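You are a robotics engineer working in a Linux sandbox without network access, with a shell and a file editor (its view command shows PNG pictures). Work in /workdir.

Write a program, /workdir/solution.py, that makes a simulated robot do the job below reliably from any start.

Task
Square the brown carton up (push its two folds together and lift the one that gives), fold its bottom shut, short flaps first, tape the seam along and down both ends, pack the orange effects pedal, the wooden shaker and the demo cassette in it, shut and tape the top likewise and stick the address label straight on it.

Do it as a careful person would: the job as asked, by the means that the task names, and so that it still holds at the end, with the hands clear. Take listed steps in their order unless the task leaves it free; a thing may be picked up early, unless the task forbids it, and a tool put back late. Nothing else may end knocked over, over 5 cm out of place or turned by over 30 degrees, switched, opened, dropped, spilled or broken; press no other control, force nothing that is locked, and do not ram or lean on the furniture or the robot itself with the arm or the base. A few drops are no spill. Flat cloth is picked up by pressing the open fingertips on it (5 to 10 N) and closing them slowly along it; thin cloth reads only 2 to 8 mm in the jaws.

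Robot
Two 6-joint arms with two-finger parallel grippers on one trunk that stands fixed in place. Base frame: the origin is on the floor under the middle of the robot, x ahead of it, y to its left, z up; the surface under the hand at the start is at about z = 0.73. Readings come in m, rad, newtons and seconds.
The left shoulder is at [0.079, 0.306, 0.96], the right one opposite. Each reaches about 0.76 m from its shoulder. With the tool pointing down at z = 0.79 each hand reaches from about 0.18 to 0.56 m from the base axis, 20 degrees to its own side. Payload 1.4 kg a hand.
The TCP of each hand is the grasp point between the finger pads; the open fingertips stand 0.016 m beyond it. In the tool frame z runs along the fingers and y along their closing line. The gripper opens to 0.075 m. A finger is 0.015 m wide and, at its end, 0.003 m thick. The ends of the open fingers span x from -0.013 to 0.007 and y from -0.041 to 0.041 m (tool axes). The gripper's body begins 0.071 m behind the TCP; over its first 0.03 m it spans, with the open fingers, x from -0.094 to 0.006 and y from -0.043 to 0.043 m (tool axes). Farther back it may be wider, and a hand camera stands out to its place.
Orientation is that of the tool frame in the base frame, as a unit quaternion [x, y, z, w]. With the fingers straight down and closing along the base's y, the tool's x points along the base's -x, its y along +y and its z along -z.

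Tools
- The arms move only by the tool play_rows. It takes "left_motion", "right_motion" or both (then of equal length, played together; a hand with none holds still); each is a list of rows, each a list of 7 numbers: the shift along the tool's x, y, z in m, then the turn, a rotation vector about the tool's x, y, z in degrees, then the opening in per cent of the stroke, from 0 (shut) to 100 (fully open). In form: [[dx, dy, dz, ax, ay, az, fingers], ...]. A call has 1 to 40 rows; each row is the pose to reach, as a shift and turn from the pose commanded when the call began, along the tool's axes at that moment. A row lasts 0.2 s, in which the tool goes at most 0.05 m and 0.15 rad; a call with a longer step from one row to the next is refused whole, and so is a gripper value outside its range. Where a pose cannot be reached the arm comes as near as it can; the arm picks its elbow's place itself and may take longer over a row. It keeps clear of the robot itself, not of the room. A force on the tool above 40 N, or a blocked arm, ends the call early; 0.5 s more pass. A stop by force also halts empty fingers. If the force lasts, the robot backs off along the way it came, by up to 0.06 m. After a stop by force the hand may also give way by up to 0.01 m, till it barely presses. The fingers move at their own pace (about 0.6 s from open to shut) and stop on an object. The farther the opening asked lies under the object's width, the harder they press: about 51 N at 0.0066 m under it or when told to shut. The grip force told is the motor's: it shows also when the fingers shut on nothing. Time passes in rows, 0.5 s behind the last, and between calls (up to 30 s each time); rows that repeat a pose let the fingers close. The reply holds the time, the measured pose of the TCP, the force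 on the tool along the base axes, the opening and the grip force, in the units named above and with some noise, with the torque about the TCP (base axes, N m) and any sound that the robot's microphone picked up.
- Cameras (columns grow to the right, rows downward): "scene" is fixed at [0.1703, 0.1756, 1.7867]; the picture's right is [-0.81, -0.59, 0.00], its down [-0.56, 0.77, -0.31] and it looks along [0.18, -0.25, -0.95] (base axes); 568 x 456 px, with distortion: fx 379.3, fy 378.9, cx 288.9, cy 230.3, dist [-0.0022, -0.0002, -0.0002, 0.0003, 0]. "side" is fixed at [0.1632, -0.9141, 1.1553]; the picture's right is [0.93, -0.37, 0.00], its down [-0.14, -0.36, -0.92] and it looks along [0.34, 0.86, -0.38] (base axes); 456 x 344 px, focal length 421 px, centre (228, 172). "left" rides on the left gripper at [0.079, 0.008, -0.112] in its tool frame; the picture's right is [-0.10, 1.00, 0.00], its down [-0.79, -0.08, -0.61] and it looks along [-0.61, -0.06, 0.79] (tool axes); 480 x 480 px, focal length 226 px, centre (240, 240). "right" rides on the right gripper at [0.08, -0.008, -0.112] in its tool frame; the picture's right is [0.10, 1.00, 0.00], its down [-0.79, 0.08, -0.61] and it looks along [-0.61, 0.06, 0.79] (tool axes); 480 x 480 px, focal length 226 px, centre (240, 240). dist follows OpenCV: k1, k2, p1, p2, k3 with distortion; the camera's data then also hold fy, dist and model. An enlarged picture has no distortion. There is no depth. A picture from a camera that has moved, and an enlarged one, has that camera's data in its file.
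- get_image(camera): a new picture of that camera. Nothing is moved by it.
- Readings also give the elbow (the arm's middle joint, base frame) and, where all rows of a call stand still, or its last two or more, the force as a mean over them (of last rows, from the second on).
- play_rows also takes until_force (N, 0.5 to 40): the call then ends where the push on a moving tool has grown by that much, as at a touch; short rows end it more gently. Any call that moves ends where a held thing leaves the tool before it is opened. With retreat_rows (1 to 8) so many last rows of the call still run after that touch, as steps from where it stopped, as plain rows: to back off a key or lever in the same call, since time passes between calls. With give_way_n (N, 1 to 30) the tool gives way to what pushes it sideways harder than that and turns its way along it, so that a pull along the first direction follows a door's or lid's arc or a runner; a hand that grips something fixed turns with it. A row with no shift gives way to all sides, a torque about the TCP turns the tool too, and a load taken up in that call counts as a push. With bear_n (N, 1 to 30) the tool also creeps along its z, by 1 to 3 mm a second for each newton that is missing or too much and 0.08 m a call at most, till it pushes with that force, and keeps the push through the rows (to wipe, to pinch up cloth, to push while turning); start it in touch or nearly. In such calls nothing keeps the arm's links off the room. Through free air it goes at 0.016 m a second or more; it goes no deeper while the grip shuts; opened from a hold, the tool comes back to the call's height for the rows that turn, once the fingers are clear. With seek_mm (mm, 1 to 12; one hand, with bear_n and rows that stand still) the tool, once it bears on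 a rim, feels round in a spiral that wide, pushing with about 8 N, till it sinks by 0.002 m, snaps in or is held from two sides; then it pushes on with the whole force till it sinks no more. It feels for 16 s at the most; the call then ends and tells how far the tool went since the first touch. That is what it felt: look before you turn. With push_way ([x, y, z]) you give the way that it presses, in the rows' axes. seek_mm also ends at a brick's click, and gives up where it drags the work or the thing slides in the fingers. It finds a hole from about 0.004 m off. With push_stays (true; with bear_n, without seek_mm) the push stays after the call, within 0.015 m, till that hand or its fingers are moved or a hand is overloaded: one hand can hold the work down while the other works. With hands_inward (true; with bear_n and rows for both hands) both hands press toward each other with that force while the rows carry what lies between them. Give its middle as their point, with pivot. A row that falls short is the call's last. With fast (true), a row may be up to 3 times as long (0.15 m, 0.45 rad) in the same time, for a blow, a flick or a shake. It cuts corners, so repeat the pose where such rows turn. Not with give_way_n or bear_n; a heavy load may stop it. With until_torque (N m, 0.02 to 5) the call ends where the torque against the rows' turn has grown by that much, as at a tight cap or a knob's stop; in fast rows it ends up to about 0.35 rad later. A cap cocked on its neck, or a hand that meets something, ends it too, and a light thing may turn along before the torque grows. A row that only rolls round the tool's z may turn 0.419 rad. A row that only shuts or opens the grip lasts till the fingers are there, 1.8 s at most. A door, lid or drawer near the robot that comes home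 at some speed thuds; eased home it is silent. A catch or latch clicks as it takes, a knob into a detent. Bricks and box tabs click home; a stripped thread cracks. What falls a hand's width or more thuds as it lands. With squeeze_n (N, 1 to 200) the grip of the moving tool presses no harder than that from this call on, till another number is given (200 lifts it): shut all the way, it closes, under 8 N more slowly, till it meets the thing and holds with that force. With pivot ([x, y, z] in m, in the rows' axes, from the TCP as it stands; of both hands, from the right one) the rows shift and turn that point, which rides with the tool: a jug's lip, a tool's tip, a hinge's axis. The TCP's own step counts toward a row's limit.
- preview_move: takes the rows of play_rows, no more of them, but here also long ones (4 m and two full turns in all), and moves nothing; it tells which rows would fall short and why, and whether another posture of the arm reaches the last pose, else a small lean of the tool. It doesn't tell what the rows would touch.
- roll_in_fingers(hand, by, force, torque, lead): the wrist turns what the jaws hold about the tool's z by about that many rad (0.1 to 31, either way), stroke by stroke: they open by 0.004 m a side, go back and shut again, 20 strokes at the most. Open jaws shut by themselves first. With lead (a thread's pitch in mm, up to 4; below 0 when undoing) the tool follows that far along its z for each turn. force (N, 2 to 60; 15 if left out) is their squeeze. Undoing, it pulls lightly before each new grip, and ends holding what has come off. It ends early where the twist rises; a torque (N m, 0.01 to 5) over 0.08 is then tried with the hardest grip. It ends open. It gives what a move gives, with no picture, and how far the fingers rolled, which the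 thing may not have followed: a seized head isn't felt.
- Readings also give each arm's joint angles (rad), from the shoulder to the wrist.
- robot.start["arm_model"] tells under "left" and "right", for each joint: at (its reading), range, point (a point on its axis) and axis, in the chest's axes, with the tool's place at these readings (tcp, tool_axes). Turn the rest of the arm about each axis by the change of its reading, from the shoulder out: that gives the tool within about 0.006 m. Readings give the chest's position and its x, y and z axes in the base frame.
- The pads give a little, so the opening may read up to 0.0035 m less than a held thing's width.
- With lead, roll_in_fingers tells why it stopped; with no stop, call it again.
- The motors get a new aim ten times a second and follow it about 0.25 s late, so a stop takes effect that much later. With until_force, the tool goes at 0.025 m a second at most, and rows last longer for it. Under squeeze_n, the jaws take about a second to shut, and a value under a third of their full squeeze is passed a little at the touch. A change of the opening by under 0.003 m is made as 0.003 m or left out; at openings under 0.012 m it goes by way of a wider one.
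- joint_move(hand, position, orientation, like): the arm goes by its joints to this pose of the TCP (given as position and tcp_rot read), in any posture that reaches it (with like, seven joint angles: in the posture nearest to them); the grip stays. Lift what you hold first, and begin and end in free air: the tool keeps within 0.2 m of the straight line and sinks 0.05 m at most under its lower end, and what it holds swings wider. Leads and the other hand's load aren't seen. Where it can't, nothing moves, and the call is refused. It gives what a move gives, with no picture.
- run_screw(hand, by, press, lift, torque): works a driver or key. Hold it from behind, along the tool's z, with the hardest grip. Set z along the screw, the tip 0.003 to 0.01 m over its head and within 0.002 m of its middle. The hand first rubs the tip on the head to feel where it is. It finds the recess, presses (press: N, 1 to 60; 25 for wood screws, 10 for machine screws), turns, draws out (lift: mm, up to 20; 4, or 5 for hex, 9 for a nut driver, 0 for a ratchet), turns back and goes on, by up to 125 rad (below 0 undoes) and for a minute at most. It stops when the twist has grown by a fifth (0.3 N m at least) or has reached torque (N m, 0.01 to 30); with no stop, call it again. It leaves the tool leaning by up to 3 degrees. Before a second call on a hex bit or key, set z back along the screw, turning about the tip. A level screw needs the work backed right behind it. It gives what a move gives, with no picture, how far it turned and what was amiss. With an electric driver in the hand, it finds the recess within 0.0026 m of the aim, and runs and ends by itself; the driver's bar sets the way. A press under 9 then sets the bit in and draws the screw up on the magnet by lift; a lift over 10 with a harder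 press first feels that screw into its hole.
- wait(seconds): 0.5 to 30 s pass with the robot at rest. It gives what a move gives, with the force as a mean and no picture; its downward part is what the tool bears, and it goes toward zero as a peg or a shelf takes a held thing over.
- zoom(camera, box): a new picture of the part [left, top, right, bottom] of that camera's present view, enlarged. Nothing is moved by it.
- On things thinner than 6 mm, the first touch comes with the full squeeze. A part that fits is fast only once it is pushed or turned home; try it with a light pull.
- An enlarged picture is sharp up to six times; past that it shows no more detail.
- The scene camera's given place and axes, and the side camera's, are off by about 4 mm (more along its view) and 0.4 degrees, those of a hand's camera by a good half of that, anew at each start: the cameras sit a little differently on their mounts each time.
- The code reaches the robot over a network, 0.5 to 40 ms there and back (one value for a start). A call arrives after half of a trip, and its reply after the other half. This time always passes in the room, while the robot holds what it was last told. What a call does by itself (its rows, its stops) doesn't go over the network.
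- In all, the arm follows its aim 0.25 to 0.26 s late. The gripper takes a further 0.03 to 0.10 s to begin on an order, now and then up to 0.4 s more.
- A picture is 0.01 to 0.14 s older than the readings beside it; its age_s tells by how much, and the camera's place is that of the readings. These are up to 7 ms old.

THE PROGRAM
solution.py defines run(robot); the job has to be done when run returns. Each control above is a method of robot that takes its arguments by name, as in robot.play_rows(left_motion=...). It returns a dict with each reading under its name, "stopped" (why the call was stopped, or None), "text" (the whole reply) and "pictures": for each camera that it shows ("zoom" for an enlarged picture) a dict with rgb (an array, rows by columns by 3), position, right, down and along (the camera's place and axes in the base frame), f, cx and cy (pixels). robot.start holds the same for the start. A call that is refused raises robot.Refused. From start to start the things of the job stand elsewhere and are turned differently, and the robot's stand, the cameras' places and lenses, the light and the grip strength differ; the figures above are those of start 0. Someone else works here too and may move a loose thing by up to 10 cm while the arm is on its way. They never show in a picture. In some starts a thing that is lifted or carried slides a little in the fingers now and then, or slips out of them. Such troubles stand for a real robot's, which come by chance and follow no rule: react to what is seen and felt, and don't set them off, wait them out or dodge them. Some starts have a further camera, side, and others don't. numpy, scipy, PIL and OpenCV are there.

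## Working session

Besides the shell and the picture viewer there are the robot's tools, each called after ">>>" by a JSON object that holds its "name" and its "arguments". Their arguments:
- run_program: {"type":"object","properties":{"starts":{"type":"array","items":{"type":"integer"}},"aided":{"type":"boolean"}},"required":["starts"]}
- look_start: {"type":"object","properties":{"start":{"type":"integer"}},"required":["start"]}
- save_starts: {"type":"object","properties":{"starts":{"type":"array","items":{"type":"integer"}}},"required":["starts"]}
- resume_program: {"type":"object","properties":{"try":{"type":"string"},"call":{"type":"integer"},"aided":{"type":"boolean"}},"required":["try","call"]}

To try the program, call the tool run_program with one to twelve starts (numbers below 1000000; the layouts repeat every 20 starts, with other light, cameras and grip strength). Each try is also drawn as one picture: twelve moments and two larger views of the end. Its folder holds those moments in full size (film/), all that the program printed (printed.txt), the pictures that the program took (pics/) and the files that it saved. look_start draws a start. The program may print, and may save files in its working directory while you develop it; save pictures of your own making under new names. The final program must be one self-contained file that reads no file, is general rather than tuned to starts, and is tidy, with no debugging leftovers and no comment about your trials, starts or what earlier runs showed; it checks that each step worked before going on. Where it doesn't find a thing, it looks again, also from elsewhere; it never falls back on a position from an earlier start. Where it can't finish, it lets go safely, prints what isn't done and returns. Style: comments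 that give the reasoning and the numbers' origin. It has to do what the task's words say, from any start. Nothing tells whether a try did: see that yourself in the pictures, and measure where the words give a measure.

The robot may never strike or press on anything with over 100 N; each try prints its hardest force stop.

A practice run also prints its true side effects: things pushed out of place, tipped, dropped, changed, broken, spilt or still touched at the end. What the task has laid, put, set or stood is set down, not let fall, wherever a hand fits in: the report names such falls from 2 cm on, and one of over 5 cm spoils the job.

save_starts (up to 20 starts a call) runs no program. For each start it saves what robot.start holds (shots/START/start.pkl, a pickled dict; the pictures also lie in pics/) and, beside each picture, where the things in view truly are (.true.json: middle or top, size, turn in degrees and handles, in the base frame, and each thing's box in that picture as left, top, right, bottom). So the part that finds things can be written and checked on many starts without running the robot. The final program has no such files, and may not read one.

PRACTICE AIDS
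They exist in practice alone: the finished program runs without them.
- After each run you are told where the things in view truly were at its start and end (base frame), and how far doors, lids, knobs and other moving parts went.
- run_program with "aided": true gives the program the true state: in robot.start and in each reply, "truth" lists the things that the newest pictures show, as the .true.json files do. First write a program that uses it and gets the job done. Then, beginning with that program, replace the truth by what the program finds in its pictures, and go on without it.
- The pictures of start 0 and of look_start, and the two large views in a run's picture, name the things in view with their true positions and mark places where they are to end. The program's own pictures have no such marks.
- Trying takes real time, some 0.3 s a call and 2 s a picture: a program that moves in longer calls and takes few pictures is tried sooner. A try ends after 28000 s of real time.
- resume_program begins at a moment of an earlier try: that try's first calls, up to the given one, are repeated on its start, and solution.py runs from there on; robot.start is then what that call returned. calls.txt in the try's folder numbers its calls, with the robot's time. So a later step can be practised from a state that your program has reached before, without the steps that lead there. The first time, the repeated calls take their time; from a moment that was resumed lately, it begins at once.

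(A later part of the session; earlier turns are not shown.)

```bash
cd /workdir; cat src/k_open.py
```

```text
from j_handle import *

OVERFOLD = 137  # the corners give up to 135 degrees, and from there spring back to about 85
# Ways to pinch the upper flap of the lying carton: the camera's side, the tool's lean along the flap, its place on it.
LIFTS = np.array(grid((-1, 1), (-35, -18, 0, 18, 35), (-0.03, 0.0)))
LIFT_BITE = 0.024
SLIDE_PRESS = 9.0  # N on a carton that is slid; the joints' friction may take 3 of them


def lifting(edge, frame, style, lean, back=0.0):
    """The tool, leaning forward in a frame, with a flap's edge between its pads; `edge` is the pose of that one's middle."""
    camera, sway, along = style
    axes = frame.R @ turn(vec(1, 0, 0), lean) @ turn(vec(0, 1, 0), sway) @ aim(-UP, xyz(camera, 0, 0))
    return tipped(edge.p + edge.R[..., 0] * along[..., None], axes) * Pose((LIFT_BITE - back) * UP)


def pusher(frame, at, style, out=0.0, up=0.0):
    """The left hand at its fold. A style is the lean outward (1 is 45 degrees), the lean forward, and the camera's side."""
    return frame * by_tip(xyz(-0.108 - out, at, up), xyz(style[0], style[1], -1), xyz(0, style[2], 0))


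def lifter(frame, at, style, angle, out=0.0, up=0.0):
    """The right hand at its fold, with the carton opened by this angle."""
    slope = style[0] + (0.7 - style[0]) * min(angle / 60, 1)
    return frame * by_tip(xyz(0.105 + out + 0.15 * cos(angle), at, up + 0.15 * sin(angle)), xyz(-slope, style[1], -1), xyz(0, style[2], 0))


class Opener(Handler):
    """Squares the carton up and stands it on end."""

    def square(self):
        """Open the flat carton to a tube; a harder squeeze is tried if it stays flat."""
        for squeeze in (16, 16, 20, 20, 24, 24):
            self.track("flat", "lying")
            if self.carton.stance != "flat":
                return
            if self.headroom(self.carton.frame) < 0.005:
                with contextlib.suppress(Cramped):  # a flap that only brushes something bends out of its way
                    self.lay_out()
            self.spread(squeeze)
        raise Failed("the carton does not open")

    def tube(self, shears, which):
        """As balls: some of the lying carton's panels, at these angles between its walls."""
        lying = copy.copy(self.carton)
        lying.stance = "lying"
        return np.vstack([panel.balls(0.012) for shear in shears for panel in lying.panels(shear)[which]])

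    def headroom(self, frames):
        """The gap between the walls of the flat carton, as they rise, and what hangs over the bench."""
        balls = placed(self.tube((20, 35, 60, 90), slice(None)), frames)
        return np.minimum(clearance(balls, self.trunk) + 0.005, clearance(balls, self.fixed()) + 0.025)  # those are drawn larger

    def lay_out(self):
        """Slide the flat carton into the open, to where the hands have room to square it."""
        carton = self.carton
        x, y = grid(np.arange(-0.08, 0.135, 0.01), np.arange(-0.16, 0.165, 0.01))
        frames = carton.frame.moved(xyz(x, y, 0))
        flat = placed(carton.blocks[0].balls(0.012), frames)
        room = np.minimum(self.headroom(frames), clearance(flat, self.fixed()) + 0.012)
        liking = np.minimum(room / 0.01, 1) + np.minimum(room / 0.05, 0.6) - 5 * np.hypot(x, y)
        liking += 15 * np.minimum(self.ground.depth(carton.middle(frames)) - 0.12, 0)
        # A first choice by a few styles of each hand; only the best of those places are planned in full.
        rough = [np.max([self.judge([(hand, at_fold(frames, 0.004, (0.7, forward, -1), 0), 0.006, [])])[0] for forward in (-0.1, 0.4, 0.9)], 0)
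                 for hand, at_fold in zip(HANDS, (pusher, lifter))]
        which, step = grid(np.argsort(-liking - np.minimum(rough, 0.8).sum(0))[:60], np.arange(4))
        slide, ahead, twist = vec((0, 0, 0), (0.06, 0, 0), (0.09, 0.04, 0), (0.09, 0.04, 12))[step].T
        home = frames[which]
        _, stations, fancy, swept = self.plan_spread(home, home * Pose(xyz(slide, ahead, 0), turn(UP, twist)), 0.004 + 0 * slide)
        k = self.arrange(stations, fancy + liking[which], np.concatenate([swept, flat[which]], 1))
        if np.hypot(x, y)[which[k]] > 0.005:
            self.slide(home[k:k + 1], vec(0))

    def slide(self, goals, liking):
        """Press on the top of the flat or shut carton with the open right hand, and slide it to one of these frames.

        It can't be turned so: the hand is never so level that both fingers bear.
        """
        carton, box = self.carton, self.carton.blocks[0]
        goal, azimuth, lean = grid(np.arange(len(goals.p)), np.arange(0, 360, 30), np.arange(-30, 31, 15))
        tools = tipped(box.frame(0, 0, box.half[2]), aim(heading(azimuth) * sin(lean)[:, None] - np.outer(cos(lean), UP), heading(azimuth)))
        start, end = carton.frame * tools, goals[goal] * tools
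        steps = [Pose.stack([carton.frame.toward(frame, share) for frame in goals]) for share in (0, 0.25, 0.5, 0.75, 1)]
        swept = np.concatenate([placed(box.balls(0.012), step) for step in steps[2::2]], 1)
        k = self.arrange([("right", pose.moved(rise * UP), 0.06, []) for pose in (start, end) for rise in (0, 0.04)],
                         liking[goal] - np.abs(np.abs(lean) - 15) / 100, swept, goal)
        log("drag", place_of(carton.frame), place_of(goals[goal[k]]), azimuth[k], lean[k])  #D
        self.make_way("right", Pose.stack([start[k], end[k]]))
        self.reach("right", start[k].moved(0.04 * UP), 0.06)
        sink = 0.0
        for _ in range(4):
            self.move({"right": [start[k]] * (not sink) + [self.pressing("right", start[k].moved(-sink * UP), -SLIDE_PRESS * UP)]}, speed=0.05, hold=2)
            if self.force("right")[2] > SLIDE_PRESS - 2:
                break
            sink = max(start[k].p[2] - self.pose("right").p[2], sink) + 0.002
        # The pads hold with more than their load, the bench with 0.3 of it.
        way = end[k].p - start[k].p
        push = 0.3 * SLIDE_PRESS * way / max(np.linalg.norm(way), 0.02) - SLIDE_PRESS * UP
        self.move({"right": [self.pressing("right", (step[goal[k]] * tools[k]).moved(-sink * UP), push) for step in steps]},
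                  speed=0.05, hold=2)
        for _ in range(2):
            miss = (end[k].p - self.pose("right").p) * (1, 1, 0)
            if np.linalg.norm(miss) > 0.004:
                self.move({"right": self.cmd["right"].moved(np.clip(miss, -0.015, 0.015))}, speed=0.05, hold=2)
        peek(self, f"slid {sink:.4f} {np.round(1000 * (self.pose('right').p - end[k].p))} {self.force('right')}")  #D
        self.lift_off("right")
        carton.frame = goals[goal[k]]
        self.track()

    def lift_off(self, hand, aside=0.0):
        now = self.pose(hand)
        self.move({hand: [now, now.moved(0.04 * (UP + aside))]}, speed=0.07)

    def plan_spread(self, home, away, at):
        """For plans that open the carton at `home`, swing it over at `away` and push at these places along its folds:
        each hand's styles, the stations, the liking, and the balls that the tube goes through."""
        def stations(hand, k, style):
            if hand == "left":
                poses = [pusher(home[k], at[k], style, 0.005, up) for up in (0.003, 0.04)] + [pusher(away[k], at[k], style, 0, 0.01)]
            else:
                poses = [lifter(home[k], at[k], style, 0, 0.015, 0.004)] + [lifter(away[k], at[k], style, a) for a in (90, OVERFOLD)]
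            return [(hand, pose, 0.006, []) for pose in poses]

        styles = np.array(grid((1.0, 0.7, 0.4), (-0.5, -0.1, 0.3, 0.6, 0.9, 1.3), (-1, 1)))
        fancy = -(1 - styles[0]) - 0.3 * np.abs(styles[1] - 0.45) - 0.15 * (styles[2] > 0)
        flat_enough = {"left": 0, "right": -9 * (styles[0] < 0.7)}  # the right fingers have to get under their fold
        chosen = {h: self.styles_for(lambda k, i: stations(h, k, styles[:, i]), len(at), fancy + flat_enough[h]) for h in HANDS}
        mouth = away * Pose((0.01, -RIM - FLAP, 2 * SHORT))
        liftable = np.max([self.rate([("right", lifting(mouth, away, style, 45, back), 0.04, []) for back in (0, 0.04)], self.fixed())
                           for style in LIFTS.T], 0)
        liking = (fancy[chosen["left"]] + fancy[chosen["right"]] - 5 * np.abs(at - 0.004) - 1.5 * np.linalg.norm(away.p - home.p, axis=1)
                  + 1.5 * np.minimum(liftable, 0.6) + 15 * np.minimum(self.ground.depth(away.p) - 0.09, 0))
        tube = np.vstack([self.tube((100, OVERFOLD), slice(0, None, 4)), self.tube([80], slice(1, None, 4))])
        return ({h: styles[:, chosen[h]] for h in HANDS}, [station for h in HANDS for station in stations(h, slice(None), styles[:, chosen[h]])],
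                liking, placed(tube, away))

    def spread(self, squeeze):
        """Push the two folds together, lift the right one and swing it over, unless the carton stays flat."""
        carton = self.carton
        # A plan: where along the folds (on the walls: a fingertip would wedge in the slots between the flaps), and how far
        # the tube is slid and turned before it is swung over, so that its left wall has room and its mouth can be reached.
        at, slide, ahead, twist = grid((-0.022, 0.004, 0.03), (0.0, 0.03, 0.06, 0.09), (-0.04, 0.0, 0.04, 0.08), (-12, 0, 12, 24))
        home, away, u = carton.frame, carton.frame * Pose(xyz(slide, ahead, 0), turn(UP, twist)), carton.frame.R[:, 0]
        styles, stations, liking, swept = self.plan_spread(Pose.stack([home] * len(at)), away, at)
        k = self.arrange(stations, liking - np.abs(twist) / 80, swept)
        log("spread", at[k], styles["left"][:, k], styles["right"][:, k], slide[k], ahead[k], twist[k])  #D
        away = away[k]

        def left(frame, *offsets):
            return pusher(frame, at[k], styles["left"][:, k], *offsets)

        def right(frame, *offsets):
            return lifter(frame, at[k], styles["right"][:, k], *offsets)

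        def touch_down(hand, pose, outward):
            """Land beside a fold, and close to it: a leaning fingertip that is slid along the bench digs in."""
            for _ in range(3):
                self.settle(hand, pose.moved(0.014 * UP))
                height = self.land(hand, pose)
                if height < 0.004:
                    break
                pose = pose.moved(0.006 * outward)
            log("landed", hand, round(height, 4), np.round(home.inv()(self.tip(hand)), 3))  #D
            return height

        # The right fingers stand 6 mm apart: the lower is a skid, the upper seats in the groove between the layers.
        self.reach("left", left(home, 0.003, 0.04), 0.0)
        self.reach("right", right(home, 0, 0.01, 0.04), 0.006)
        if not self.confirm("right", carton):
            return
        low = 0.003 + touch_down("left", left(home, 0.003, 0.003), -u)
        skid = 0.004 + touch_down("right", right(home, 0, 0.01, 0.004), u)

        def push(force, angle, pose, down=0.0, frame=home, rise=0.0):
            way = frame.R @ (cos(0.42 * angle), 0, sin(0.42 * angle))  # from the one fingertip to the other
            hold_down = 0.0 if rise else 0.5 + 0.2 * force
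            self.move({"left": self.pressing("left", left(frame, 0, low + rise), frame.R @ (force, 0, -hold_down)),
                       "right": self.pressing("right", pose.moved(rise * UP), -force * way - down * UP)},
                      speed=0.04, spin=15, hold=2)
            log(now(self), "push", force, angle, np.round(home.inv()(self.tip("left")), 3), np.round(home.inv()(self.tip("right")), 3))  #D
            return (self.tip("right") - self.tip("left")) @ frame.R

        push(4, 0, right(home, 0, 0.003, skid), 0.5)
        flat = push(10, 0, right(home, 0, 0.003, skid), 1)
        push(squeeze - 3, 0, right(home, 0, 0.003, skid + 0.008), -0.5)
        for angle, share in ((8, 1), (15, 1), (25, 0.8), (40, 0.6)):
            apart = push(share * squeeze, angle, right(home, angle, 0, skid - 0.003))
        peek(self, "40") #D
        # The right fold has risen by 0.1 m on a circle about its wall's foot. It is 12 mm outside of that if the carton
        # has only been tilted; else the carton is caught, or a finger has slid over its fold.
        radius = np.linalg.norm((apart - flat)[::2] + (2 * SHORT, 0))
        log("radius", radius)  #D
        if not -0.012 < radius - 2 * SHORT < 0.005 or self.tip("left")[2] > BENCH + 0.015 or self.tip("right")[2] < BENCH + 0.08:
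            push(5, 20, right(home, 20, 0, skid))
            push(0, 0, right(home, 0, 0.003, skid + 0.005))
            self.glide({"left": left(home, 0.03, 0.05), "right": right(home, 0, 0.03, 0.05)})
            return
        for angle, force in ((60, 6), (80, 4.5), (92, 4)):
            push(force, angle, right(home, angle, 0, skid - 0.003))
        if slide[k] or ahead[k] or twist[k]:
            for frame in (home, away):
                push(4, 92, right(frame, 92), 0, frame, 0.006)
        push(2.5, 102, right(away, 102), 5, away)
        peek(self, "104") #D

        def swing(angle, down, sideways=0.0):
            self.move({"right": self.pressing("right", right(away, angle, 0.002, 0.003), away.R @ (-sideways, 0, -down))}, speed=0.04, hold=2)
            log(now(self), "push", down, angle, np.round(away.inv()(self.tip("right")), 3), np.round(self.force("right") @ home.R, 1))  #D

        # Past the upright and pressed down at its top edge, the tube stays put without the left hand.
        swing(106, 7, 1.5)
        carton.frame = away
        carton.reshape(stance="lying", shear=OVERFOLD)
        self.glide({"left": [left(away, 0.017, 0.02), left(away, 0.06, 0.1)]})
        self.park("left", self.obstacles(carton), carton.solid()[0].corners())
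        for angle, down in ((115, 7), (127, 5), (OVERFOLD, 5)):
            swing(angle, down, 0.3)
        peek(self, "over") #D
        for angle, down in ((120, 1), (105, 0), (88, 0)):
            swing(angle, down)
        self.move({"right": self.cmd["right"].moved(away.R @ (0.05, 0, 0.05))}, speed=0.05)
        carton.reshape(shear=85)

    def stand_up(self, goals, liking):
        """Pinch the upper flap of the lying carton and lift, so that it swings up; set it down at one of `goals`."""
        carton = self.carton
        length, height = carton.depth() + RIM + FLAP, 2 * SHORT * sin(carton.shear) + CARD
        # The carton swings about the far edge of its lower wall, which slides on the bench from `start` to `end`.
        start = carton.frame * Pose((0, carton.depth(), 0))
        edge = Pose((2 * SHORT * cos(carton.shear), -length, height - CARD / 2))  # of the upper flap, from there
        shell = np.vstack([block.balls(0.015) for block in carton.blocks]) - (0, carton.depth(), 0, 0)
        # A plan: the goal, the pinch, and how far short of upright the carton is let go (from 31 short it rocks onto its end).
        goal, style, short = grid(np.arange(len(goals.p)), np.arange(LIFTS.shape[1]), (0, 7, 14))
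        end, style = (goals * Pose((-SHORT * cos(carton.shear), -height / 2, 0)))[goal], LIFTS[:, style]

        def sliding(share):
            return flat_pose(*(start.p + share * (end.p - start.p))[:, :2].T,
                             place_of(start)[2] + share * wrap(bearing(end.R[..., 0]) - place_of(start)[2]))

        def tilted(tilt, share):
            return sliding(share) * Pose(R=turn(vec(1, 0, 0), -tilt))

        def pinch(tilt, share, lean, rise=0.0, back=0.0):
            return lifting(tilted(tilt, share) * edge, sliding(share), style, lean, back).moved(rise * UP)

        # From half way up the far edge would stick, so it is lifted off the bench. The hanging carton bends its flap by 7 degrees.
        stages = [(10, 0.08, 45), (20, 0.2, 45), (32, 0.35, 45), (45, 0.54, 45, 0.003),
                  (54, 0.7, 30, 0.012), (67, 0.88, 16, 0.012), (83 - short, 1, short, 0.012)]
        poses = [pinch(0, 0, 45, back=0.04), pinch(0, 0, 45)] + [pinch(*stage) for stage in stages]
        poses += [pinch(83 - short, 1, short, -0.002), pinch(90, 1, short), pinch(90, 1, short, back=0.04)]
        one_each = np.unique(goal, return_index=True)[1]
        swept = np.concatenate([placed(shell, tilted(*stage[:2])[one_each]) for stage in stages[1::2] + [(90, 1)]], 1)
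        k = self.arrange([("right", pose, 0.04, []) for pose in poses[:2] + poses[4:9:2] + poses[-1:]],
                         liking[goal] - (style[1] / 50) ** 2 - 5 * np.abs(style[2]) - short / 70, swept, goal)
        log("stand", place_of(goals[goal[k]]), style[:, k], short[k])  #D
        poses = [pose[k] for pose in poses]
        # Coming at a slant, the upper finger takes the flap's face while the lower one passes under its edge.
        raised = LIFT_BITE / 2 * start.R @ (0, cos(45), sin(45))
        self.reach("right", poses[0].moved(raised), LIFT_BITE + 0.016)
        self.settle("right", poses[1].moved(raised))
        self.move({"right": [0.0]}, hold=6, squeeze_n=10)
        self.move({"right": poses[2:6]}, speed=0.08, spin=25)
        self.move({"right": poses[6:-2]}, speed=0.08, spin=25, squeeze_n=200, hold=1)
        self.move({"right": [0.03] * 3 + poses[-2:]}, speed=0.06)
        carton.frame = goals[goal[k]]
        carton.reshape(stance="standing")
        self.track("lying")
```

```bash
cd /workdir; cat src/l_fold.py
```

```text
from k_open import *

# How far each flap is folded. A short one that springs back to under 82 degrees wedges the long ones, so the left one is
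# tucked right in. The things in the carton leave the right one no room for that: it is held down instead.
FOLDS = (165, 133, 91, 91)
# The stages of a fold: the flap's angle, the tool's lean, how far from the hinge the fingertip is, and the push in N.
# The creases give at 0.27 and 0.39 N m, as measured with the arm; the pushes are a little above what that takes.
SHORT_FOLD = ((0, 55, 0.051, 5), (12, 55, 0.051, 10), (25, 55, 0.051, 9.5), (40, 55, 0.051, 7), (55, 55, 0.051, 5.5),
              (72, 42, 0.048, 5.5), (87, 22, 0.048, 5.5), (100, 3, 0.048, 5.5))
LONG_FOLD = ((0, 55, 0.053, 7), (12, 55, 0.053, 13.5), (25, 55, 0.053, 11.5), (40, 52, 0.055, 8), (55, 45, 0.057, 7),
             (68, 28, 0.06, 8.5), (80, 12, 0.06, 7), (91, 0, 0.06, 9))


def sprung(angle):
    """Where a flap springs back to from this angle, as measured on pictures."""
    return np.clip(0.59 * (angle - 8), 0, 90)


def stretch(camera, forward):
    """A finger is a wedge of 42 degrees. Leaning along a flap's edge, it is crossed by that so many times farther back."""
    return np.maximum(cos(42) / cos(np.minimum(42 + camera * forward, 85)), 1 / cos(forward))


def ploughing(flap, side, camera, forward, along):
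    """The stages (angle, tool, opening, downward push, where that acts) of folding a flap with one hand.

    A sideways push would slide the light carton away. So the hand comes from over the carton, and the slope of a finger
    ploughs the flap's edge inward with a force that points mostly down; later the fingertip presses on its face.
    A short flap has to go far past the level: there the other finger backs the wall, and the jaws squeeze the two.
    """
    upright = turn(flap.out, forward) @ aim(-UP, np.multiply.outer(camera, flap.along))
    shift, wide, stages = np.multiply.outer(along, flap.along), 0.07 * (side < 2), []

    def add(angle, tip, lean, opening, push, at):
        tool = tipped(tip + shift + flap.normal(lean) * opening / 2, turn(flap.along, -lean) @ upright)
        stages.append((angle, tool, opening, push, at + shift))

    for angle, lean, radius, push in SHORT_FOLD if wide else LONG_FOLD:
        if angle < 60:
            # Farther back the finger thickens fast, which adds to its slope.
            back = np.minimum((FLAP - radius) * stretch(camera, forward), 0.035)
            thick, overlap = np.interp(back, (0.012, 0.024, 0.052), (0.005, 0.007, 0.02)), back / stretch(camera, forward)
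            at, lean = flap.point(angle, FLAP, CARD / 2), lean - np.interp(thick, (0.007, 0.012), (0, 8))
            tip = at - overlap[..., None] * flap.direction(lean) + thick[..., None] * flap.normal(lean)
        else:
            tip = at = flap.point(angle, radius, 0.003)
        add(angle, tip, lean, wide, push, at)
    for angle in np.arange(117, FOLDS[side] + 1, 16):
        at = flap.point(angle, np.interp(angle, (100, 165), (0.048, 0.038)), CARD / 2)
        opening = (flap.hinge - at) @ flap.out + np.interp(angle, (100, 135), (0.022, 0.002))
        add(angle, at, 0, opening, 1 + 6.3 * sin(angle), at)
    return stages


class Folder(Opener):
    """Folds the flaps of the standing carton."""

    def close(self):
        """Fold the four flaps in, the short ones first."""
        carton = self.carton
        for side in (1, 0, 2, 3)[carton.folded:]:
            tried = []
            for _ in range(4):
                if side == 1 and carton.shear < 84.5 and not carton.sealed:
                    self.true_up()
                before = carton.frame
                done = self.fold(side, tried)
                self.track()
                # A fold moves the carton by about a centimetre; by much more only if that gives way instead of the flap.
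                if side > 1 and before.gap(carton.frame)[0] > 0.03:
                    self.doubt(side)
                if done and carton.flaps[side] > sprung(FOLDS[side]) - 9:
                    carton.folded += 1
                    break
            else:
                raise Failed("a flap does not fold")

    def doubt(self, side):
        """Take a long flap for hardly folded: from above, its inside looks like what it covers."""
        self.carton.flaps[side] = 20.0
        self.carton.reshape(folded=side)

    def plan_fold(self, side, tried):
        """The hand that has the more room to fold a flap, its stages, and the room that these take.

        A style (camera's side, lean along the flap, place on it) that is like one of those `tried` is avoided.
        """
        carton = self.carton
        if side < 2:
            styles = grid((-1, 1), np.arange(-30, 31, 10), (-0.04, -0.025, -0.01, 0.01, 0.025, 0.04))
            others = carton.parts([k for k in range(4, 8) if k != 4 + side])
        else:
            styles = grid((-1, 1), np.arange(-60, 61, 10), np.arange(-0.08, 0.081 if side == 3 else -0.03, 0.02))
            others = carton.parts([9 - side]) + [carton.body()]
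        styles = np.array(styles)[:, stretch(*styles[:2]) < 2.1]
        stages, plans = ploughing(carton.flap(side), side, *styles), []
        # The leaning finger crosses the flap's edge up to 22 mm above its tip, which must not be too near the corner.
        crossing = np.abs(styles[2] - 0.022 * np.tan(styles[1] * DEG))
        fancy = -3 * np.abs(styles[2]) - 0.5 * stretch(*styles[:2]) - 40 * np.maximum(crossing - 0.09, 0)
        fancy -= 0.4 * sum((np.abs(styles.T - style) < (1, 15, 0.01)).all(1) for style in tried)
        for h in HANDS[:1] if side == 2 else HANDS:
            stations = [(h, stages[i][1], stages[i][2], others) for i in (0, 3, 4, 5, 7, -1)]
            liking = fancy + 0.25 * np.minimum(self.arm[h].strength(stages[1][1]) - stages[1][3] - 0.5, 0)
            # Close to its shoulder the right arm yields so much that it drags the empty carton along by the far flap.
            liking -= (1 + len(tried) / 2) * (side == 3 and h == "right" and not carton.sealed)
            plans.append(((self.judge(stations)[0] + liking).max(), h, stations, liking))
        _, hand, stations, liking = max(plans)
        k = self.arrange(stations, liking)
        log("fold", side, hand, styles[:, k])  #D
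        tried.append(styles[:, k])
        return hand, ploughing(carton.flap(side), side, *styles[:, k]), self.room_for(stations, k)

    def fold(self, side, tried):
        """Fold one flap in, from wherever it stands. False if it doesn't come along."""
        carton, flap = self.carton, self.carton.flap(side)
        hand, stages, room = self.plan_fold(side, tried)
        if side == 2:
            self.hold_short(Cloud("left arm", np.vstack([self.guard(hand, self.pressing(hand, tool, -push * UP))
                                                         for _, tool, _, push, _ in stages])), *room)
        else:
            self.make_way(hand, Pose.stack([stage[1] for stage in stages]))
        rest = carton.flaps[side]
        first = max(k for k, stage in enumerate(stages) if stage[0] <= rest)
        # A flap that has been bent before is springy up to where it was, and takes the full push only from there on.
        stages = [(angle, tool, opening, push * (np.clip((angle - rest) / (8 + 0.69 * rest), 0.25, 1) if rest else 1), at)
                  for angle, tool, opening, push, at in stages]
        self.reach(hand, stages[first][1].moved(0.04 * UP + 0.01 * flap.out), stages[0][2])
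        self.move({hand: stages[first][1]}, speed=0.08)
        reached = first
        while reached < len(stages) and self.plough(hand, flap, *stages[reached]):
            reached += 1
        done = reached == len(stages) and (side > 1 or self.tuck(hand, flap, FOLDS[side]))
        # Jaws that are astride a short flap and its wall go back the way they came, or they would take the carton along.
        for _, tool, self.grip[hand], _, _ in stages[7:min(reached, len(stages) - 1)][::-1] if side < 2 else stages[6:4:-1] * done:
            self.move({hand: tool}, speed=0.06)
        rise = 0.1 * UP if side < 2 or not done else flap.point(45, 0.055, 0.03) - flap.point(68, 0.06)
        self.move({hand: [self.pose(hand), self.pose(hand).moved(rise)]}, speed=0.08)
        if side == 2:
            self.move({"right": self.cmd["right"].moved(0.09 * UP)}, speed=0.1)
        carton.flaps[side] = max(carton.flaps[side], sprung(stages[reached - (1 if done else 2)][0]) * (reached > 1))
        carton.reshape()
        return done

    def plough(self, hand, flap, angle, tool, opening, push, at):
        """One stage of a fold. False if the flap doesn't come along, or the finger has slipped off it.

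        The carton slides under a sideways push of 0.3 of its load. A hand that lags adds to that push, so it is
        made to catch up by a greater load.
        """
        self.grip[hand], slant = opening, np.interp(angle, (0, 12, 25, 55, 68, 90), (0.05, 0.19, 0.14, 0.11, 0.18, 0))
        for push in np.minimum(push + vec(0, 2, 4), self.arm[hand].strength(tool)):
            stopped = self.move({hand: self.arm[hand].pushing(tool, (-push * (UP + slant * flap.out), at))},
                                speed=0.08, spin=25, hold=1)
            behind, high = (self.pose(hand).p - tool.p) @ np.column_stack([flap.out, UP])
            log(now(self), f" push {angle} {push:.0f} {1000 * behind:.0f} {1000 * high:.0f} w {1000 * self.width(hand):.0f}/{1000 * opening:.0f}", np.round(self.force(hand) @ self.carton.frame.R), carton_truth(self))  #D
            if stopped and "blocked" in stopped:
                return False
            if not 0 < angle < 95 or high + min(behind, 0.01) < 0.005:
                break
        return -0.03 < high < (0.011 if angle < 100 else 0.025)

    def tuck(self, hand, flap, angle):
        """Squeeze a short flap on to this angle. The pad's friction on the wall keeps the hand higher than was asked."""
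        depth = (flap.hinge - self.tip(hand))[2]
        opening = depth * np.tan((180 - angle) * DEG) + 0.001
        for _ in range(2):
            self.move({hand: [opening]}, hold=2)
        log(now(self), f" tuck {depth:.4f} w {1000 * self.width(hand):.1f}/{1000 * opening:.1f}", np.round(self.force(hand) @ self.carton.frame.R), np.round(1000 * (flap.hinge - self.tip(hand))[2]), carton_truth(self))  #D
        return depth > 0.012 and self.width(hand) < opening + 0.0045

    def hold_short(self, *keep_off):
        """Hold the right short flap down with the right hand, near the far wall, where the near flap doesn't come."""
        carton, flap = self.carton, self.carton.flap(1)
        flaps = [panel for angle in (0, 30, 60, 90) for panel in carton.parts([6], flaps=np.full(4, angle))] + carton.parts([7])
        poses = tipped(flap.point(93, 0.042, CARD / 2) + 0.038 * flap.along, orientations(40))
        k = self.arrange([("right", pose, 0.0, flaps + [carton.body()]) for pose in (poses, poses.moved(0.09 * UP))],
                         np.minimum(clearance(self.guard("right", poses), keep_off) / 0.01, 2) - poses.R[:, 2, 2])
        self.make_way("right", poses[k])
        self.reach("right", poses[k].moved(0.09 * UP), 0.0)
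        self.settle("right", poses[k].moved(0.025 * UP))
        self.move({"right": self.pressing("right", poses[k], -2 * UP)}, speed=0.05, hold=1)
        peek(self, f"short held {np.round(1000 * (self.pose('right').p - poses[k].p) @ carton.frame.R)} {poses[k].R[:, 2] @ carton.frame.R}")  #D

    def flap_grasps(self, side, along=0.0):
        """The tool, in the carton's frame, pinching a flap's edge in several ways; and the liking for each."""
        flap, angle = self.carton.flap(side, Pose()), self.carton.flaps[side]
        camera, forward = grid((-1, 1), np.arange(-60, 61, 15))
        axes = turn(flap.along, -angle) @ turn(flap.out, forward) @ aim(-UP, np.outer(camera, flap.along))
        return tipped(flap.point(angle, FLAP - 0.02) + along * flap.along, axes), -np.abs(forward) / 200

    def pinch(self, hand, pose):
        self.reach(hand, pose * Pose(-0.05 * UP), 0.024)
        self.settle(hand, pose)
        self.move({hand: [0.0]}, hold=3, squeeze_n=200)

    def unpinch(self, hand):
        self.move({hand: [0.024] * 3 + [self.cmd[hand] * Pose(-0.05 * UP)]}, speed=0.08)

    def true_up(self):
        """Square the standing tube: moving it may have skewed it, and then the short flaps would catch on the long ones.

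        The left hand holds the near wall by its flap, and the right one pushes the far wall along. From anywhere past
        the square the corners spring back to about 87 degrees.
        """
        carton = self.carton
        frame, u = carton.frame, carton.frame.R[:, 0]
        tools, liking = self.flap_grasps(2, -0.06)
        grasp, axes = frame * tools, frame.R @ orientations(60)
        corner = vec(LONG + CARD / 2, 0, carton.depth() + 0.02) - SHORT * heading(carton.shear)

        def pusher(style, angle, gap=0.0):
            return tipped(frame(corner + 0.125 * heading(angle)) + gap * u, axes[style])

        def stations(style):
            right_wall = carton.parts([1, 5])
            return [("right", pusher(style, carton.shear, gap), 0.0, right_wall) for gap in (0.03, 0)] + [("right", pusher(style, 105), 0.0, [])]

        style = self.styles_for(lambda _, i: stations(i), 1, -0.8 * axes[..., 2] @ u)
        k = self.arrange([("left", pose, 0.024, []) for pose in (grasp * Pose(-0.05 * UP), grasp)] + stations(style.repeat(len(liking))), liking)
        self.reach("right", pusher(style[0], carton.shear, 0.03), 0.0)
        self.pinch("left", grasp[k])
        self.move({"right": [pusher(style[0], carton.shear), self.pressing("right", pusher(style[0], 105), -3 * u)],
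                   "left": [grasp[k], self.pressing("left", grasp[k], 3 * u)]}, speed=0.05, hold=2)
        peek(self, f"trued {np.round(axes[style[0]][:, 2] @ frame.R, 2)} {np.round(self.force('left') @ frame.R, 1)} {np.round(self.force('right') @ frame.R, 1)}")  #D
        self.move({"right": [pusher(style[0], 85), pusher(style[0], carton.shear, 0.03)], "left": grasp[k]}, speed=0.05)
        self.unpinch("left")
        carton.frame = frame.moved(SHORT * (cos(87) - cos(carton.shear)) * u)
        carton.reshape(shear=87.0)
        self.track()

    def drag(self, goals, liking):
        """Slide the standing carton to one of these frames, by a long flap where they stand up."""
        carton = self.carton
        if carton.flaps.min() == 90:
            return self.slide(goals, liking)
        (near, fancy), (far, _) = self.flap_grasps(2), self.flap_grasps(3)
        goal, style = grid(np.arange(len(goals.p)), np.arange(2 * len(fancy)))
        tools = Pose.stack([*near, *far])[style]
        start, end, back = carton.frame * tools, goals[goal] * tools, Pose(-0.05 * UP)
        ways = [Pose.stack([carton.frame.toward(frame, share) for frame in goals]) for share in (0.25, 0.5, 0.75, 1)]
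        swept = np.concatenate([placed(carton.blocks[0].balls(0.02), way) for way in ways[1::2]], 1)
        k = self.arrange([("right", pose, 0.024, []) for pose in (start * back, start, end, end * back)],
                         liking[goal] + np.tile(fancy, 2)[style], swept, goal)
        log("drag", place_of(carton.frame), place_of(goals[goal[k]]), style[k])  #D
        self.make_way("right", Pose.stack([start[k], end[k]]))
        self.pinch("right", start[k])
        self.move({"right": [way[goal[k]] * tools[k] for way in ways]}, speed=0.06, spin=20, hold=2)
        self.unpinch("right")
        carton.frame = goals[goal[k]]
        self.track()
```

```bash
cd /workdir; cat src/m_tape.py
```

```text
from l_fold import *

ROLLER, ROLLER_RADIUS = vec(0.1415, -0.05, 0.029), 0.012  # the roller's middle, in the gun's frame
END = LONG + CARD / 2 + ROLLER_RADIUS  # from the carton's middle to that of a roller on an end wall
LEG = 0.062  # how far down the ends the roller goes; the tape stops about 15 mm short of that
STICK = 6.0  # N on the roller: the tape sticks where it is rolled on with about 4, and the joints' friction takes up to 2
ANCHOR = 13.0  # N on the carton's top keep it from sliding under that, at a friction of 0.3 both above and below
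SIDE = {"left": -1, "right": 1}


def strip(top):
    """The roller's place along the seam and over the top, and the gun's pitch, at the turning points of a strip.

    The tape wraps the roller on one side only, so the gun has to pitch forward as it goes round the carton. On a high
    carton it pitches further, which keeps its handle under the left arm. At 39 degrees its blade meets the last wall.
    """
    return ((-END - 0.02, -0.055, -10), (-END, 0.012, -10), (0.04, 0.012, 25),
            (END, 0.012, np.interp(top, (0.105, 0.179), (62, 78))), (END, -LEG, 50), (END, -LEG, 33), (END + 0.03, -LEG, 45))


def gun_at(frame, top, along, up, pitch):
    """The gun's frame with its roller over the seam, which it follows from right to left."""
    return frame * Pose((-along, 0, top + up), aim(vec(0, -1, 0), vec(sin(pitch), 0, -cos(pitch)))) * Pose(-ROLLER)


def leaning(azimuth, lean, roll):
    """Tool axes that lean from straight down toward an azimuth; at roll 0 the camera is underneath."""
    return aim(heading(azimuth) * sin(lean)[..., None] - UP * cos(lean)[..., None], -UP) @ turn(UP, roll)


def holding(frame, top, lean, yaw=0.0):
    """The open left hand with one fingertip on each long flap."""
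    return frame * tipped(xyz(-0.03, 0, top), leaning(yaw + 0 * lean, lean, 0))


def least_gap(some, others):
    """The gap between two sets of balls, for each of a stack of them."""
    if len(some) > 40:
        return in_parts(least_gap, some, others, size=40)
    a, b = some[..., :3], others[..., :3]
    square = dot(a, a)[..., None] + dot(b, b)[..., None, :] - 2 * a @ b.swapaxes(-1, -2)
    return (np.sqrt(np.abs(square)) - some[..., 3, None] - others[..., None, :, 3]).min((-1, -2))


def tape_contrast(picture, middles, across):
    """How much redder and how much lighter a strip is at these points than beside it; 1 is the least that tape shows.

    Tape goes 0.7 of the step from card's colour to its roll's (0.2 in deep shade), or shines where it mirrors a lamp.
    Bare card differs by under 0.05 in both. Places that the robot hides are left out.
    """
    pixels = picture.view.pixel((middles[:, None] + np.outer((-0.012, 0.012, -0.042, 0.042), across)).reshape(-1, 3))
    tint, light = log_colour(picture.view.rgb)
    step = vec(*TINTS["tape"]) - TINTS["card"]
    images = (tint @ step / (step @ step) / 0.12, light / 0.12)
    contrast = np.column_stack([sample(image, pixels).reshape(-1, 4) @ vec(1, 1, -1, -1) / 2 for image in images])
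    log("tape", np.round(contrast.T, 1).tolist())  #D
    return contrast[sample(picture.hidden * 1.0, pixels).reshape(-1, 4).max(1) == 0]


class Taper(Folder):
    """Tapes the seam with the tape gun."""

    tape_look = None  # the contrast of the taped seam in the scene camera

    def strip_room(self, frames, top):
        """The right hand's stations for a strip, and the balls that the gun goes through."""
        guns = [gun_at(frames, top, *point) for point in strip(top)]
        balls = np.vstack([block.balls(0.025) for block in self.things["tape gun"].blocks])
        return ([("right", gun * gun_grasp(), 0.024, []) for gun in guns], np.concatenate([placed(balls, gun) for gun in guns], -2))

    def last_turn(self, frames, top):
        """The gun's frames on its way round the left end, and the right hand's commands for them."""
        guns = [gun_at(frames, top, *point) for point in strip(top)[3:6]]
        return guns, [self.arm["right"].pushing(gun * gun_grasp(), (GUN_WEIGHT * UP, gun(GUN_MIDDLE)), (force, gun(ROLLER)))
                      for gun, force in zip(guns, (-STICK * UP, STICK * frames.R[..., 0], STICK * frames.R[..., 0]))]

    def anchors(self, frames, top, styles):
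        """For each style and frame: the left hand pressing on the far flap, past the gun at the left end; and its ease."""
        left, (guns, commands) = self.arm["left"], self.last_turn(frames, top)
        balls = np.vstack([block.balls(0.02) for block in self.things["tape gun"].blocks])
        swept = np.concatenate([placed(balls, gun) for gun in guns], -2)
        passing = np.concatenate([self.guard("right", command) for command in commands], -2)
        lid = span((-LONG, LONG), (-SHORT, SHORT), (0, top))
        poses, eases = [], []
        for along, *angles in zip(*styles):
            tool = tipped(vec(-along, 0.046, top), leaning(*angles))
            pose = frames * tool
            room = np.minimum(least_gap(arm_balls(left, left.solve(pose)[0], hand_balls(0.0))[:, 16:], swept),
                              least_gap(self.guard("left", self.pressing("left", pose, -ANCHOR * UP)), passing) - 0.005)
            poses.append(pose)
            # Pressed down near its corner, the carton would swing round that.
            eases.append(np.minimum(self.ease("left", pose, self.fixed(), (), 0.0), room / 0.03) - 10 * max(along - 0.06, 0)
                         - (clearance(placed(hand_balls(0.0)[8:], tool), [lid]) < 0.001))
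        return Pose.stack(poses), np.array(eases)

    def anchor(self, top):
        """Pin the carton down with the left hand and pull against the roller's push, where the robot lets the gun go by."""
        frame = self.carton.frame
        styles = grid((0.03, 0.045, 0.06, 0.075, 0.09), np.arange(-60, -14, 15), (55, 65), np.arange(-90, 1, 30))
        poses, eases = self.anchors(Pose.stack([frame]), top, styles)
        for k in np.argsort(-eases[:, 0])[[0, 1, 2, 4, 7, 11, 16, 22]]:
            pose = poses[k, 0]
            command = self.pressing("left", pose, -ANCHOR * UP - 2.5 * frame.R[:, 0])
            log("anchor", np.round(eases[k], 2), np.array(styles)[:, k])  #D
            self.travel("left", pose.moved(0.025 * UP), self.obstacles())
            if self.allowed({"left": [command] * 4, "right": [self.cmd["right"]] + self.last_turn(frame, top)[1]}):
                return self.move({"left": [pose, command]}, speed=0.08, hold=1)
        self.park("left", self.obstacles())

    def seal(self):
        """Tape the seam, and once more if there are bare places."""
        strips = 0
        while not (self.carton.flaps.min() == 90 and self.taped()):
            strips += 1
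            if strips > 4:
                raise Failed("the tape does not cover the seam")
            try:
                self.tape()
            except Slipped:
                self.lift_off("left")
                self.lost("right")
            self.track()

    def seam_contrast(self):
        seam = self.carton.frame(xyz(np.linspace(-0.097, 0.097, 17), 0, self.carton.top()))
        across = self.carton.frame.R[:, 1]
        sides = np.vstack([seam + 0.045 * across, seam - 0.045 * across])
        self.clear_view(sides, self.obstacles())
        return tape_contrast(self.look("scene", sides), seam, across)

    def taped(self):
        """Whether there is tape on the whole seam, and 40 mm down both ends."""
        frame, seam = self.carton.frame, self.seam_contrast()
        self.tape_look, shown = np.median(seam, 0), list(seam)
        for hand, side in SIDE.items():
            leg = frame(xyz(side * (LONG + CARD / 2), 0, self.carton.top() - vec(0.034, 0.04, 0.046)))
            self.face(hand, leg.mean(0), side * frame.R[:, 0])
            # An end may lie in deep shade, where a third of the contrast has to do; the mean takes the grain out.
            contrast = tape_contrast(self.look(hand), leg, frame.R[:, 1])
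            shown += [3 * contrast.mean(0)] if len(contrast) else []
            self.park(hand, self.obstacles(), np.vstack(self.carton.shape()))
        return all(np.abs(contrast).max() > 1 for contrast in shown)

    def tape(self):
        carton = self.carton
        top = carton.top()
        stations, swept = self.strip_room(Pose.stack([carton.frame]), top)
        self.arrange(stations, 0.0, swept)
        self.park("left", self.obstacles())
        self.fetch(self.things["tape gun"], uses(self.things["tape gun"]))
        rest, tool = self.last_seen, self.held["right"][1]
        self.travel("right", self.bearing_load("right", gun_at(carton.frame, top, -END - 0.04, 0, -10) * tool), self.obstacles(), 0.15)
        self.check_hold("right")
        self.hold_shut(top)
        self.first_end(top)
        # The tape keeps the flaps shut from here on, and the roller's own pressure keeps the carton in its place.
        carton.reshape(flaps=np.full(4, 90.0), colours=("card", "tape"))
        self.lift_off("left", -0.5 * carton.frame.R[:, 0])
        self.move({"left": [0.0]})
        self.park("left", self.obstacles() + [Cloud("gun", swept[0])])
        self.second_end(top)
        self.lift_off("left")
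        self.park("left", self.obstacles(), np.vstack(carton.shape()))
        self.put("right", rest)

    def hold_shut(self, top):
        """Press both long flaps down with the left hand, which also keeps the carton from sliding under the roller.

        Each flap takes 6.5 N near its edge. The less the hand leans, the harder it can press.
        """
        carton = self.carton
        lean, yaw = grid(np.arange(20, 66, 5), np.arange(-30, 31, 10))
        poses = holding(carton.frame, top, lean, yaw)
        ease = self.rate([("left", poses.moved(rise * UP), 0.06, [carton.body()]) for rise in (0, 0.08)], self.obstacles(carton)[1:])
        pose = poses[int((np.minimum(5 * ease, 1) - np.abs(yaw) / 100 - lean / 30).argmax())]
        log("holder", round(ease.max(), 2), np.round(pose.R[:, 2] @ carton.frame.R, 2))  #D
        push = 0.25 * carton.frame.R[:, 0] - UP
        self.reach("left", pose.moved(0.08 * UP), 0.06)
        self.move({"left": [pose.moved(0.045 * UP), self.pressing("left", pose.moved(0.02 * UP), 8 * push), 0.04]}, speed=0.06, hold=2)
        log("flaps hold it up", np.round(1000 * (self.tip("left")[2] - BENCH - top)), np.round(carton.flaps))  #D
        # Two folded flaps hold the hand up by 11 to 17 mm; one that it has missed is still too upright.
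        if carton.flaps.min() < 90 and self.tip("left")[2] - BENCH - top < 0.007:
            self.lift_off("left")
            self.doubt(3)
            raise Failed("a flap stands open")
        lag = LAG
        for _ in range(5):
            # A hand that the flaps still hold up lags by that much more; one that is taken for blocked stops pressing.
            high = max(self.tip("left")[2] - BENCH - top, 0)
            if self.move({"left": self.pressing("left", pose.moved(high * UP), 16 * push, lag)}, speed=0.04, hold=2):
                lag -= 0.008
            elif high < 0.005:
                break
        if not -0.015 < self.tip("left")[2] - BENCH - top < 0.012:
            self.lift_off("left")
            raise Failed("the flaps can't be held shut")
        peek(self, f"held {carton.frame.inv()(self.tip('left'))} {self.force('left')}")  #D

    def roller(self, top):
        """Where the roller is: along the seam, and over the top."""
        x, _, z = self.carton.frame.inv()((self.pose("right") * self.held["right"][1].inv())(ROLLER))
        return -x, z - top

    def roll(self, top, along, up, pitch, forward=0.0, down=0.0, hold=1):
        """Bring the roller to a place and have it push there with these forces; returns where it has got to."""
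        frame, tool = self.carton.frame, self.held["right"][1]
        gun = gun_at(frame, top, along, up, pitch)
        command = self.bearing_load("right", gun * tool, (-forward * frame.R[:, 0] - down * UP, gun(ROLLER)))
        self.move({"right": command}, speed=0.04, spin=15, hold=hold)
        self.check_hold("right")
        log(now(self), "roll", np.round([along * 1000, up * 1000, pitch, forward, down]), np.round(1000 * frame.inv()((self.pose("right") * tool.inv())(ROLLER)) * (-1, 1, 1) - (0, 0, 1000 * top)), np.round((self.force("right") + 4.3 * UP) @ frame.R))  #D
        return self.roller(top)

    def first_end(self, top):
        """Roll the tape up the right end and onto the top."""
        self.roll(top, *strip(top)[0])
        # Where the roller meets the wall tells where the carton is, as the gun lies in the hand.
        wall = -END
        self.carton.frame *= Pose((wall - self.roll(top, wall + 0.002, -LEG, -10, 2.5, hold=2)[0], 0, 0))
        slid = 0.0
        for up, force in ((-LEG, STICK + 1.5), (0, STICK + 0.5)):  # the tape's end has to take hold
            # The wall and the arm give 3 mm; more than that is the carton sliding on.
            more = max(self.roll(top, wall, up, -10, force)[0] - wall - 0.007, 0)
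            self.carton.frame, slid = self.carton.frame * Pose((-more, 0, 0)), slid + more
        peek(self, "leg", self.carton.frame(LONG, 0, top - 0.03), 0.09)  #D
        # Under pressure the roller would snap over the edge and run on loose, so it is set down anew just behind it.
        self.roll(top, wall, 0.004, -10, 0, hold=0)
        for along in wall + vec(0.02, 0.025, 0.03):
            self.roll(top, along - 0.008, 0.024, -10, hold=0)
            self.roll(top, along, 0.018, -10, hold=0)
            level = self.roll(top, along, ROLLER_RADIUS, -10, 0.1, STICK + 1)[1]
            if level > 0.003:
                break
        else:
            level = ROLLER_RADIUS  # with the tape stuck on, the only way out is to go on and cut it
        self.roll(top, max(-0.04 - slid, along), level, -8, 0.6, STICK + 1, hold=2)
        peek(self, "first end", self.carton.frame(LONG, 0, top - 0.03), 0.09)  #D

    def second_end(self, top):
        """Roll on along the seam and down the left end, and cut the tape."""
        level, steep, u = self.roller(top)[1], strip(top)[3][2], self.carton.frame.R[:, 0]
        for along, pitch in ((0.02, 15), (0.05, 35), (0.07, 55), (0.085, steep)):
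            along, level = self.roll(top, along, level, pitch, 0.6, STICK + 1, hold=2)
        peek(self, "top")  #D
        self.anchor(top)
        peek(self, f"anchor {self.carton.frame.inv()(self.tip('left'))} {self.force('left')}")  #D
        for along in np.arange(along + 0.006, END + 0.015, 0.006):
            wall, up = self.roll(top, along, level, steep, 0.6, STICK if along < LONG else 4)
            if up < level - 0.008:
                break
        # Pressed to the wall less than a centimetre under the edge, the roller would climb back over that.
        level, first = level - ROLLER_RADIUS, 0.013
        wall, up = self.roll(top, max(wall, END - 0.006), level - first, steep, -1.5)
        for down, pitch in ((first + max(up - level + first, 0), steep), (0.038, (steep + 50) / 2), (LEG, 50)):
            self.roll(top, wall, level - down, pitch, -STICK, 0.6)
        peek(self, f"second end {self.carton.frame.inv()(self.tip('left'))} {self.force('left')}")  #D
        wall, up = self.roller(top)
        for pitch in (42, 33):
            self.roll(top, wall, up, pitch, -3, hold=2)
        self.roll(top, wall + 0.035, up, 45)
        peek(self, "cut")  #D
```

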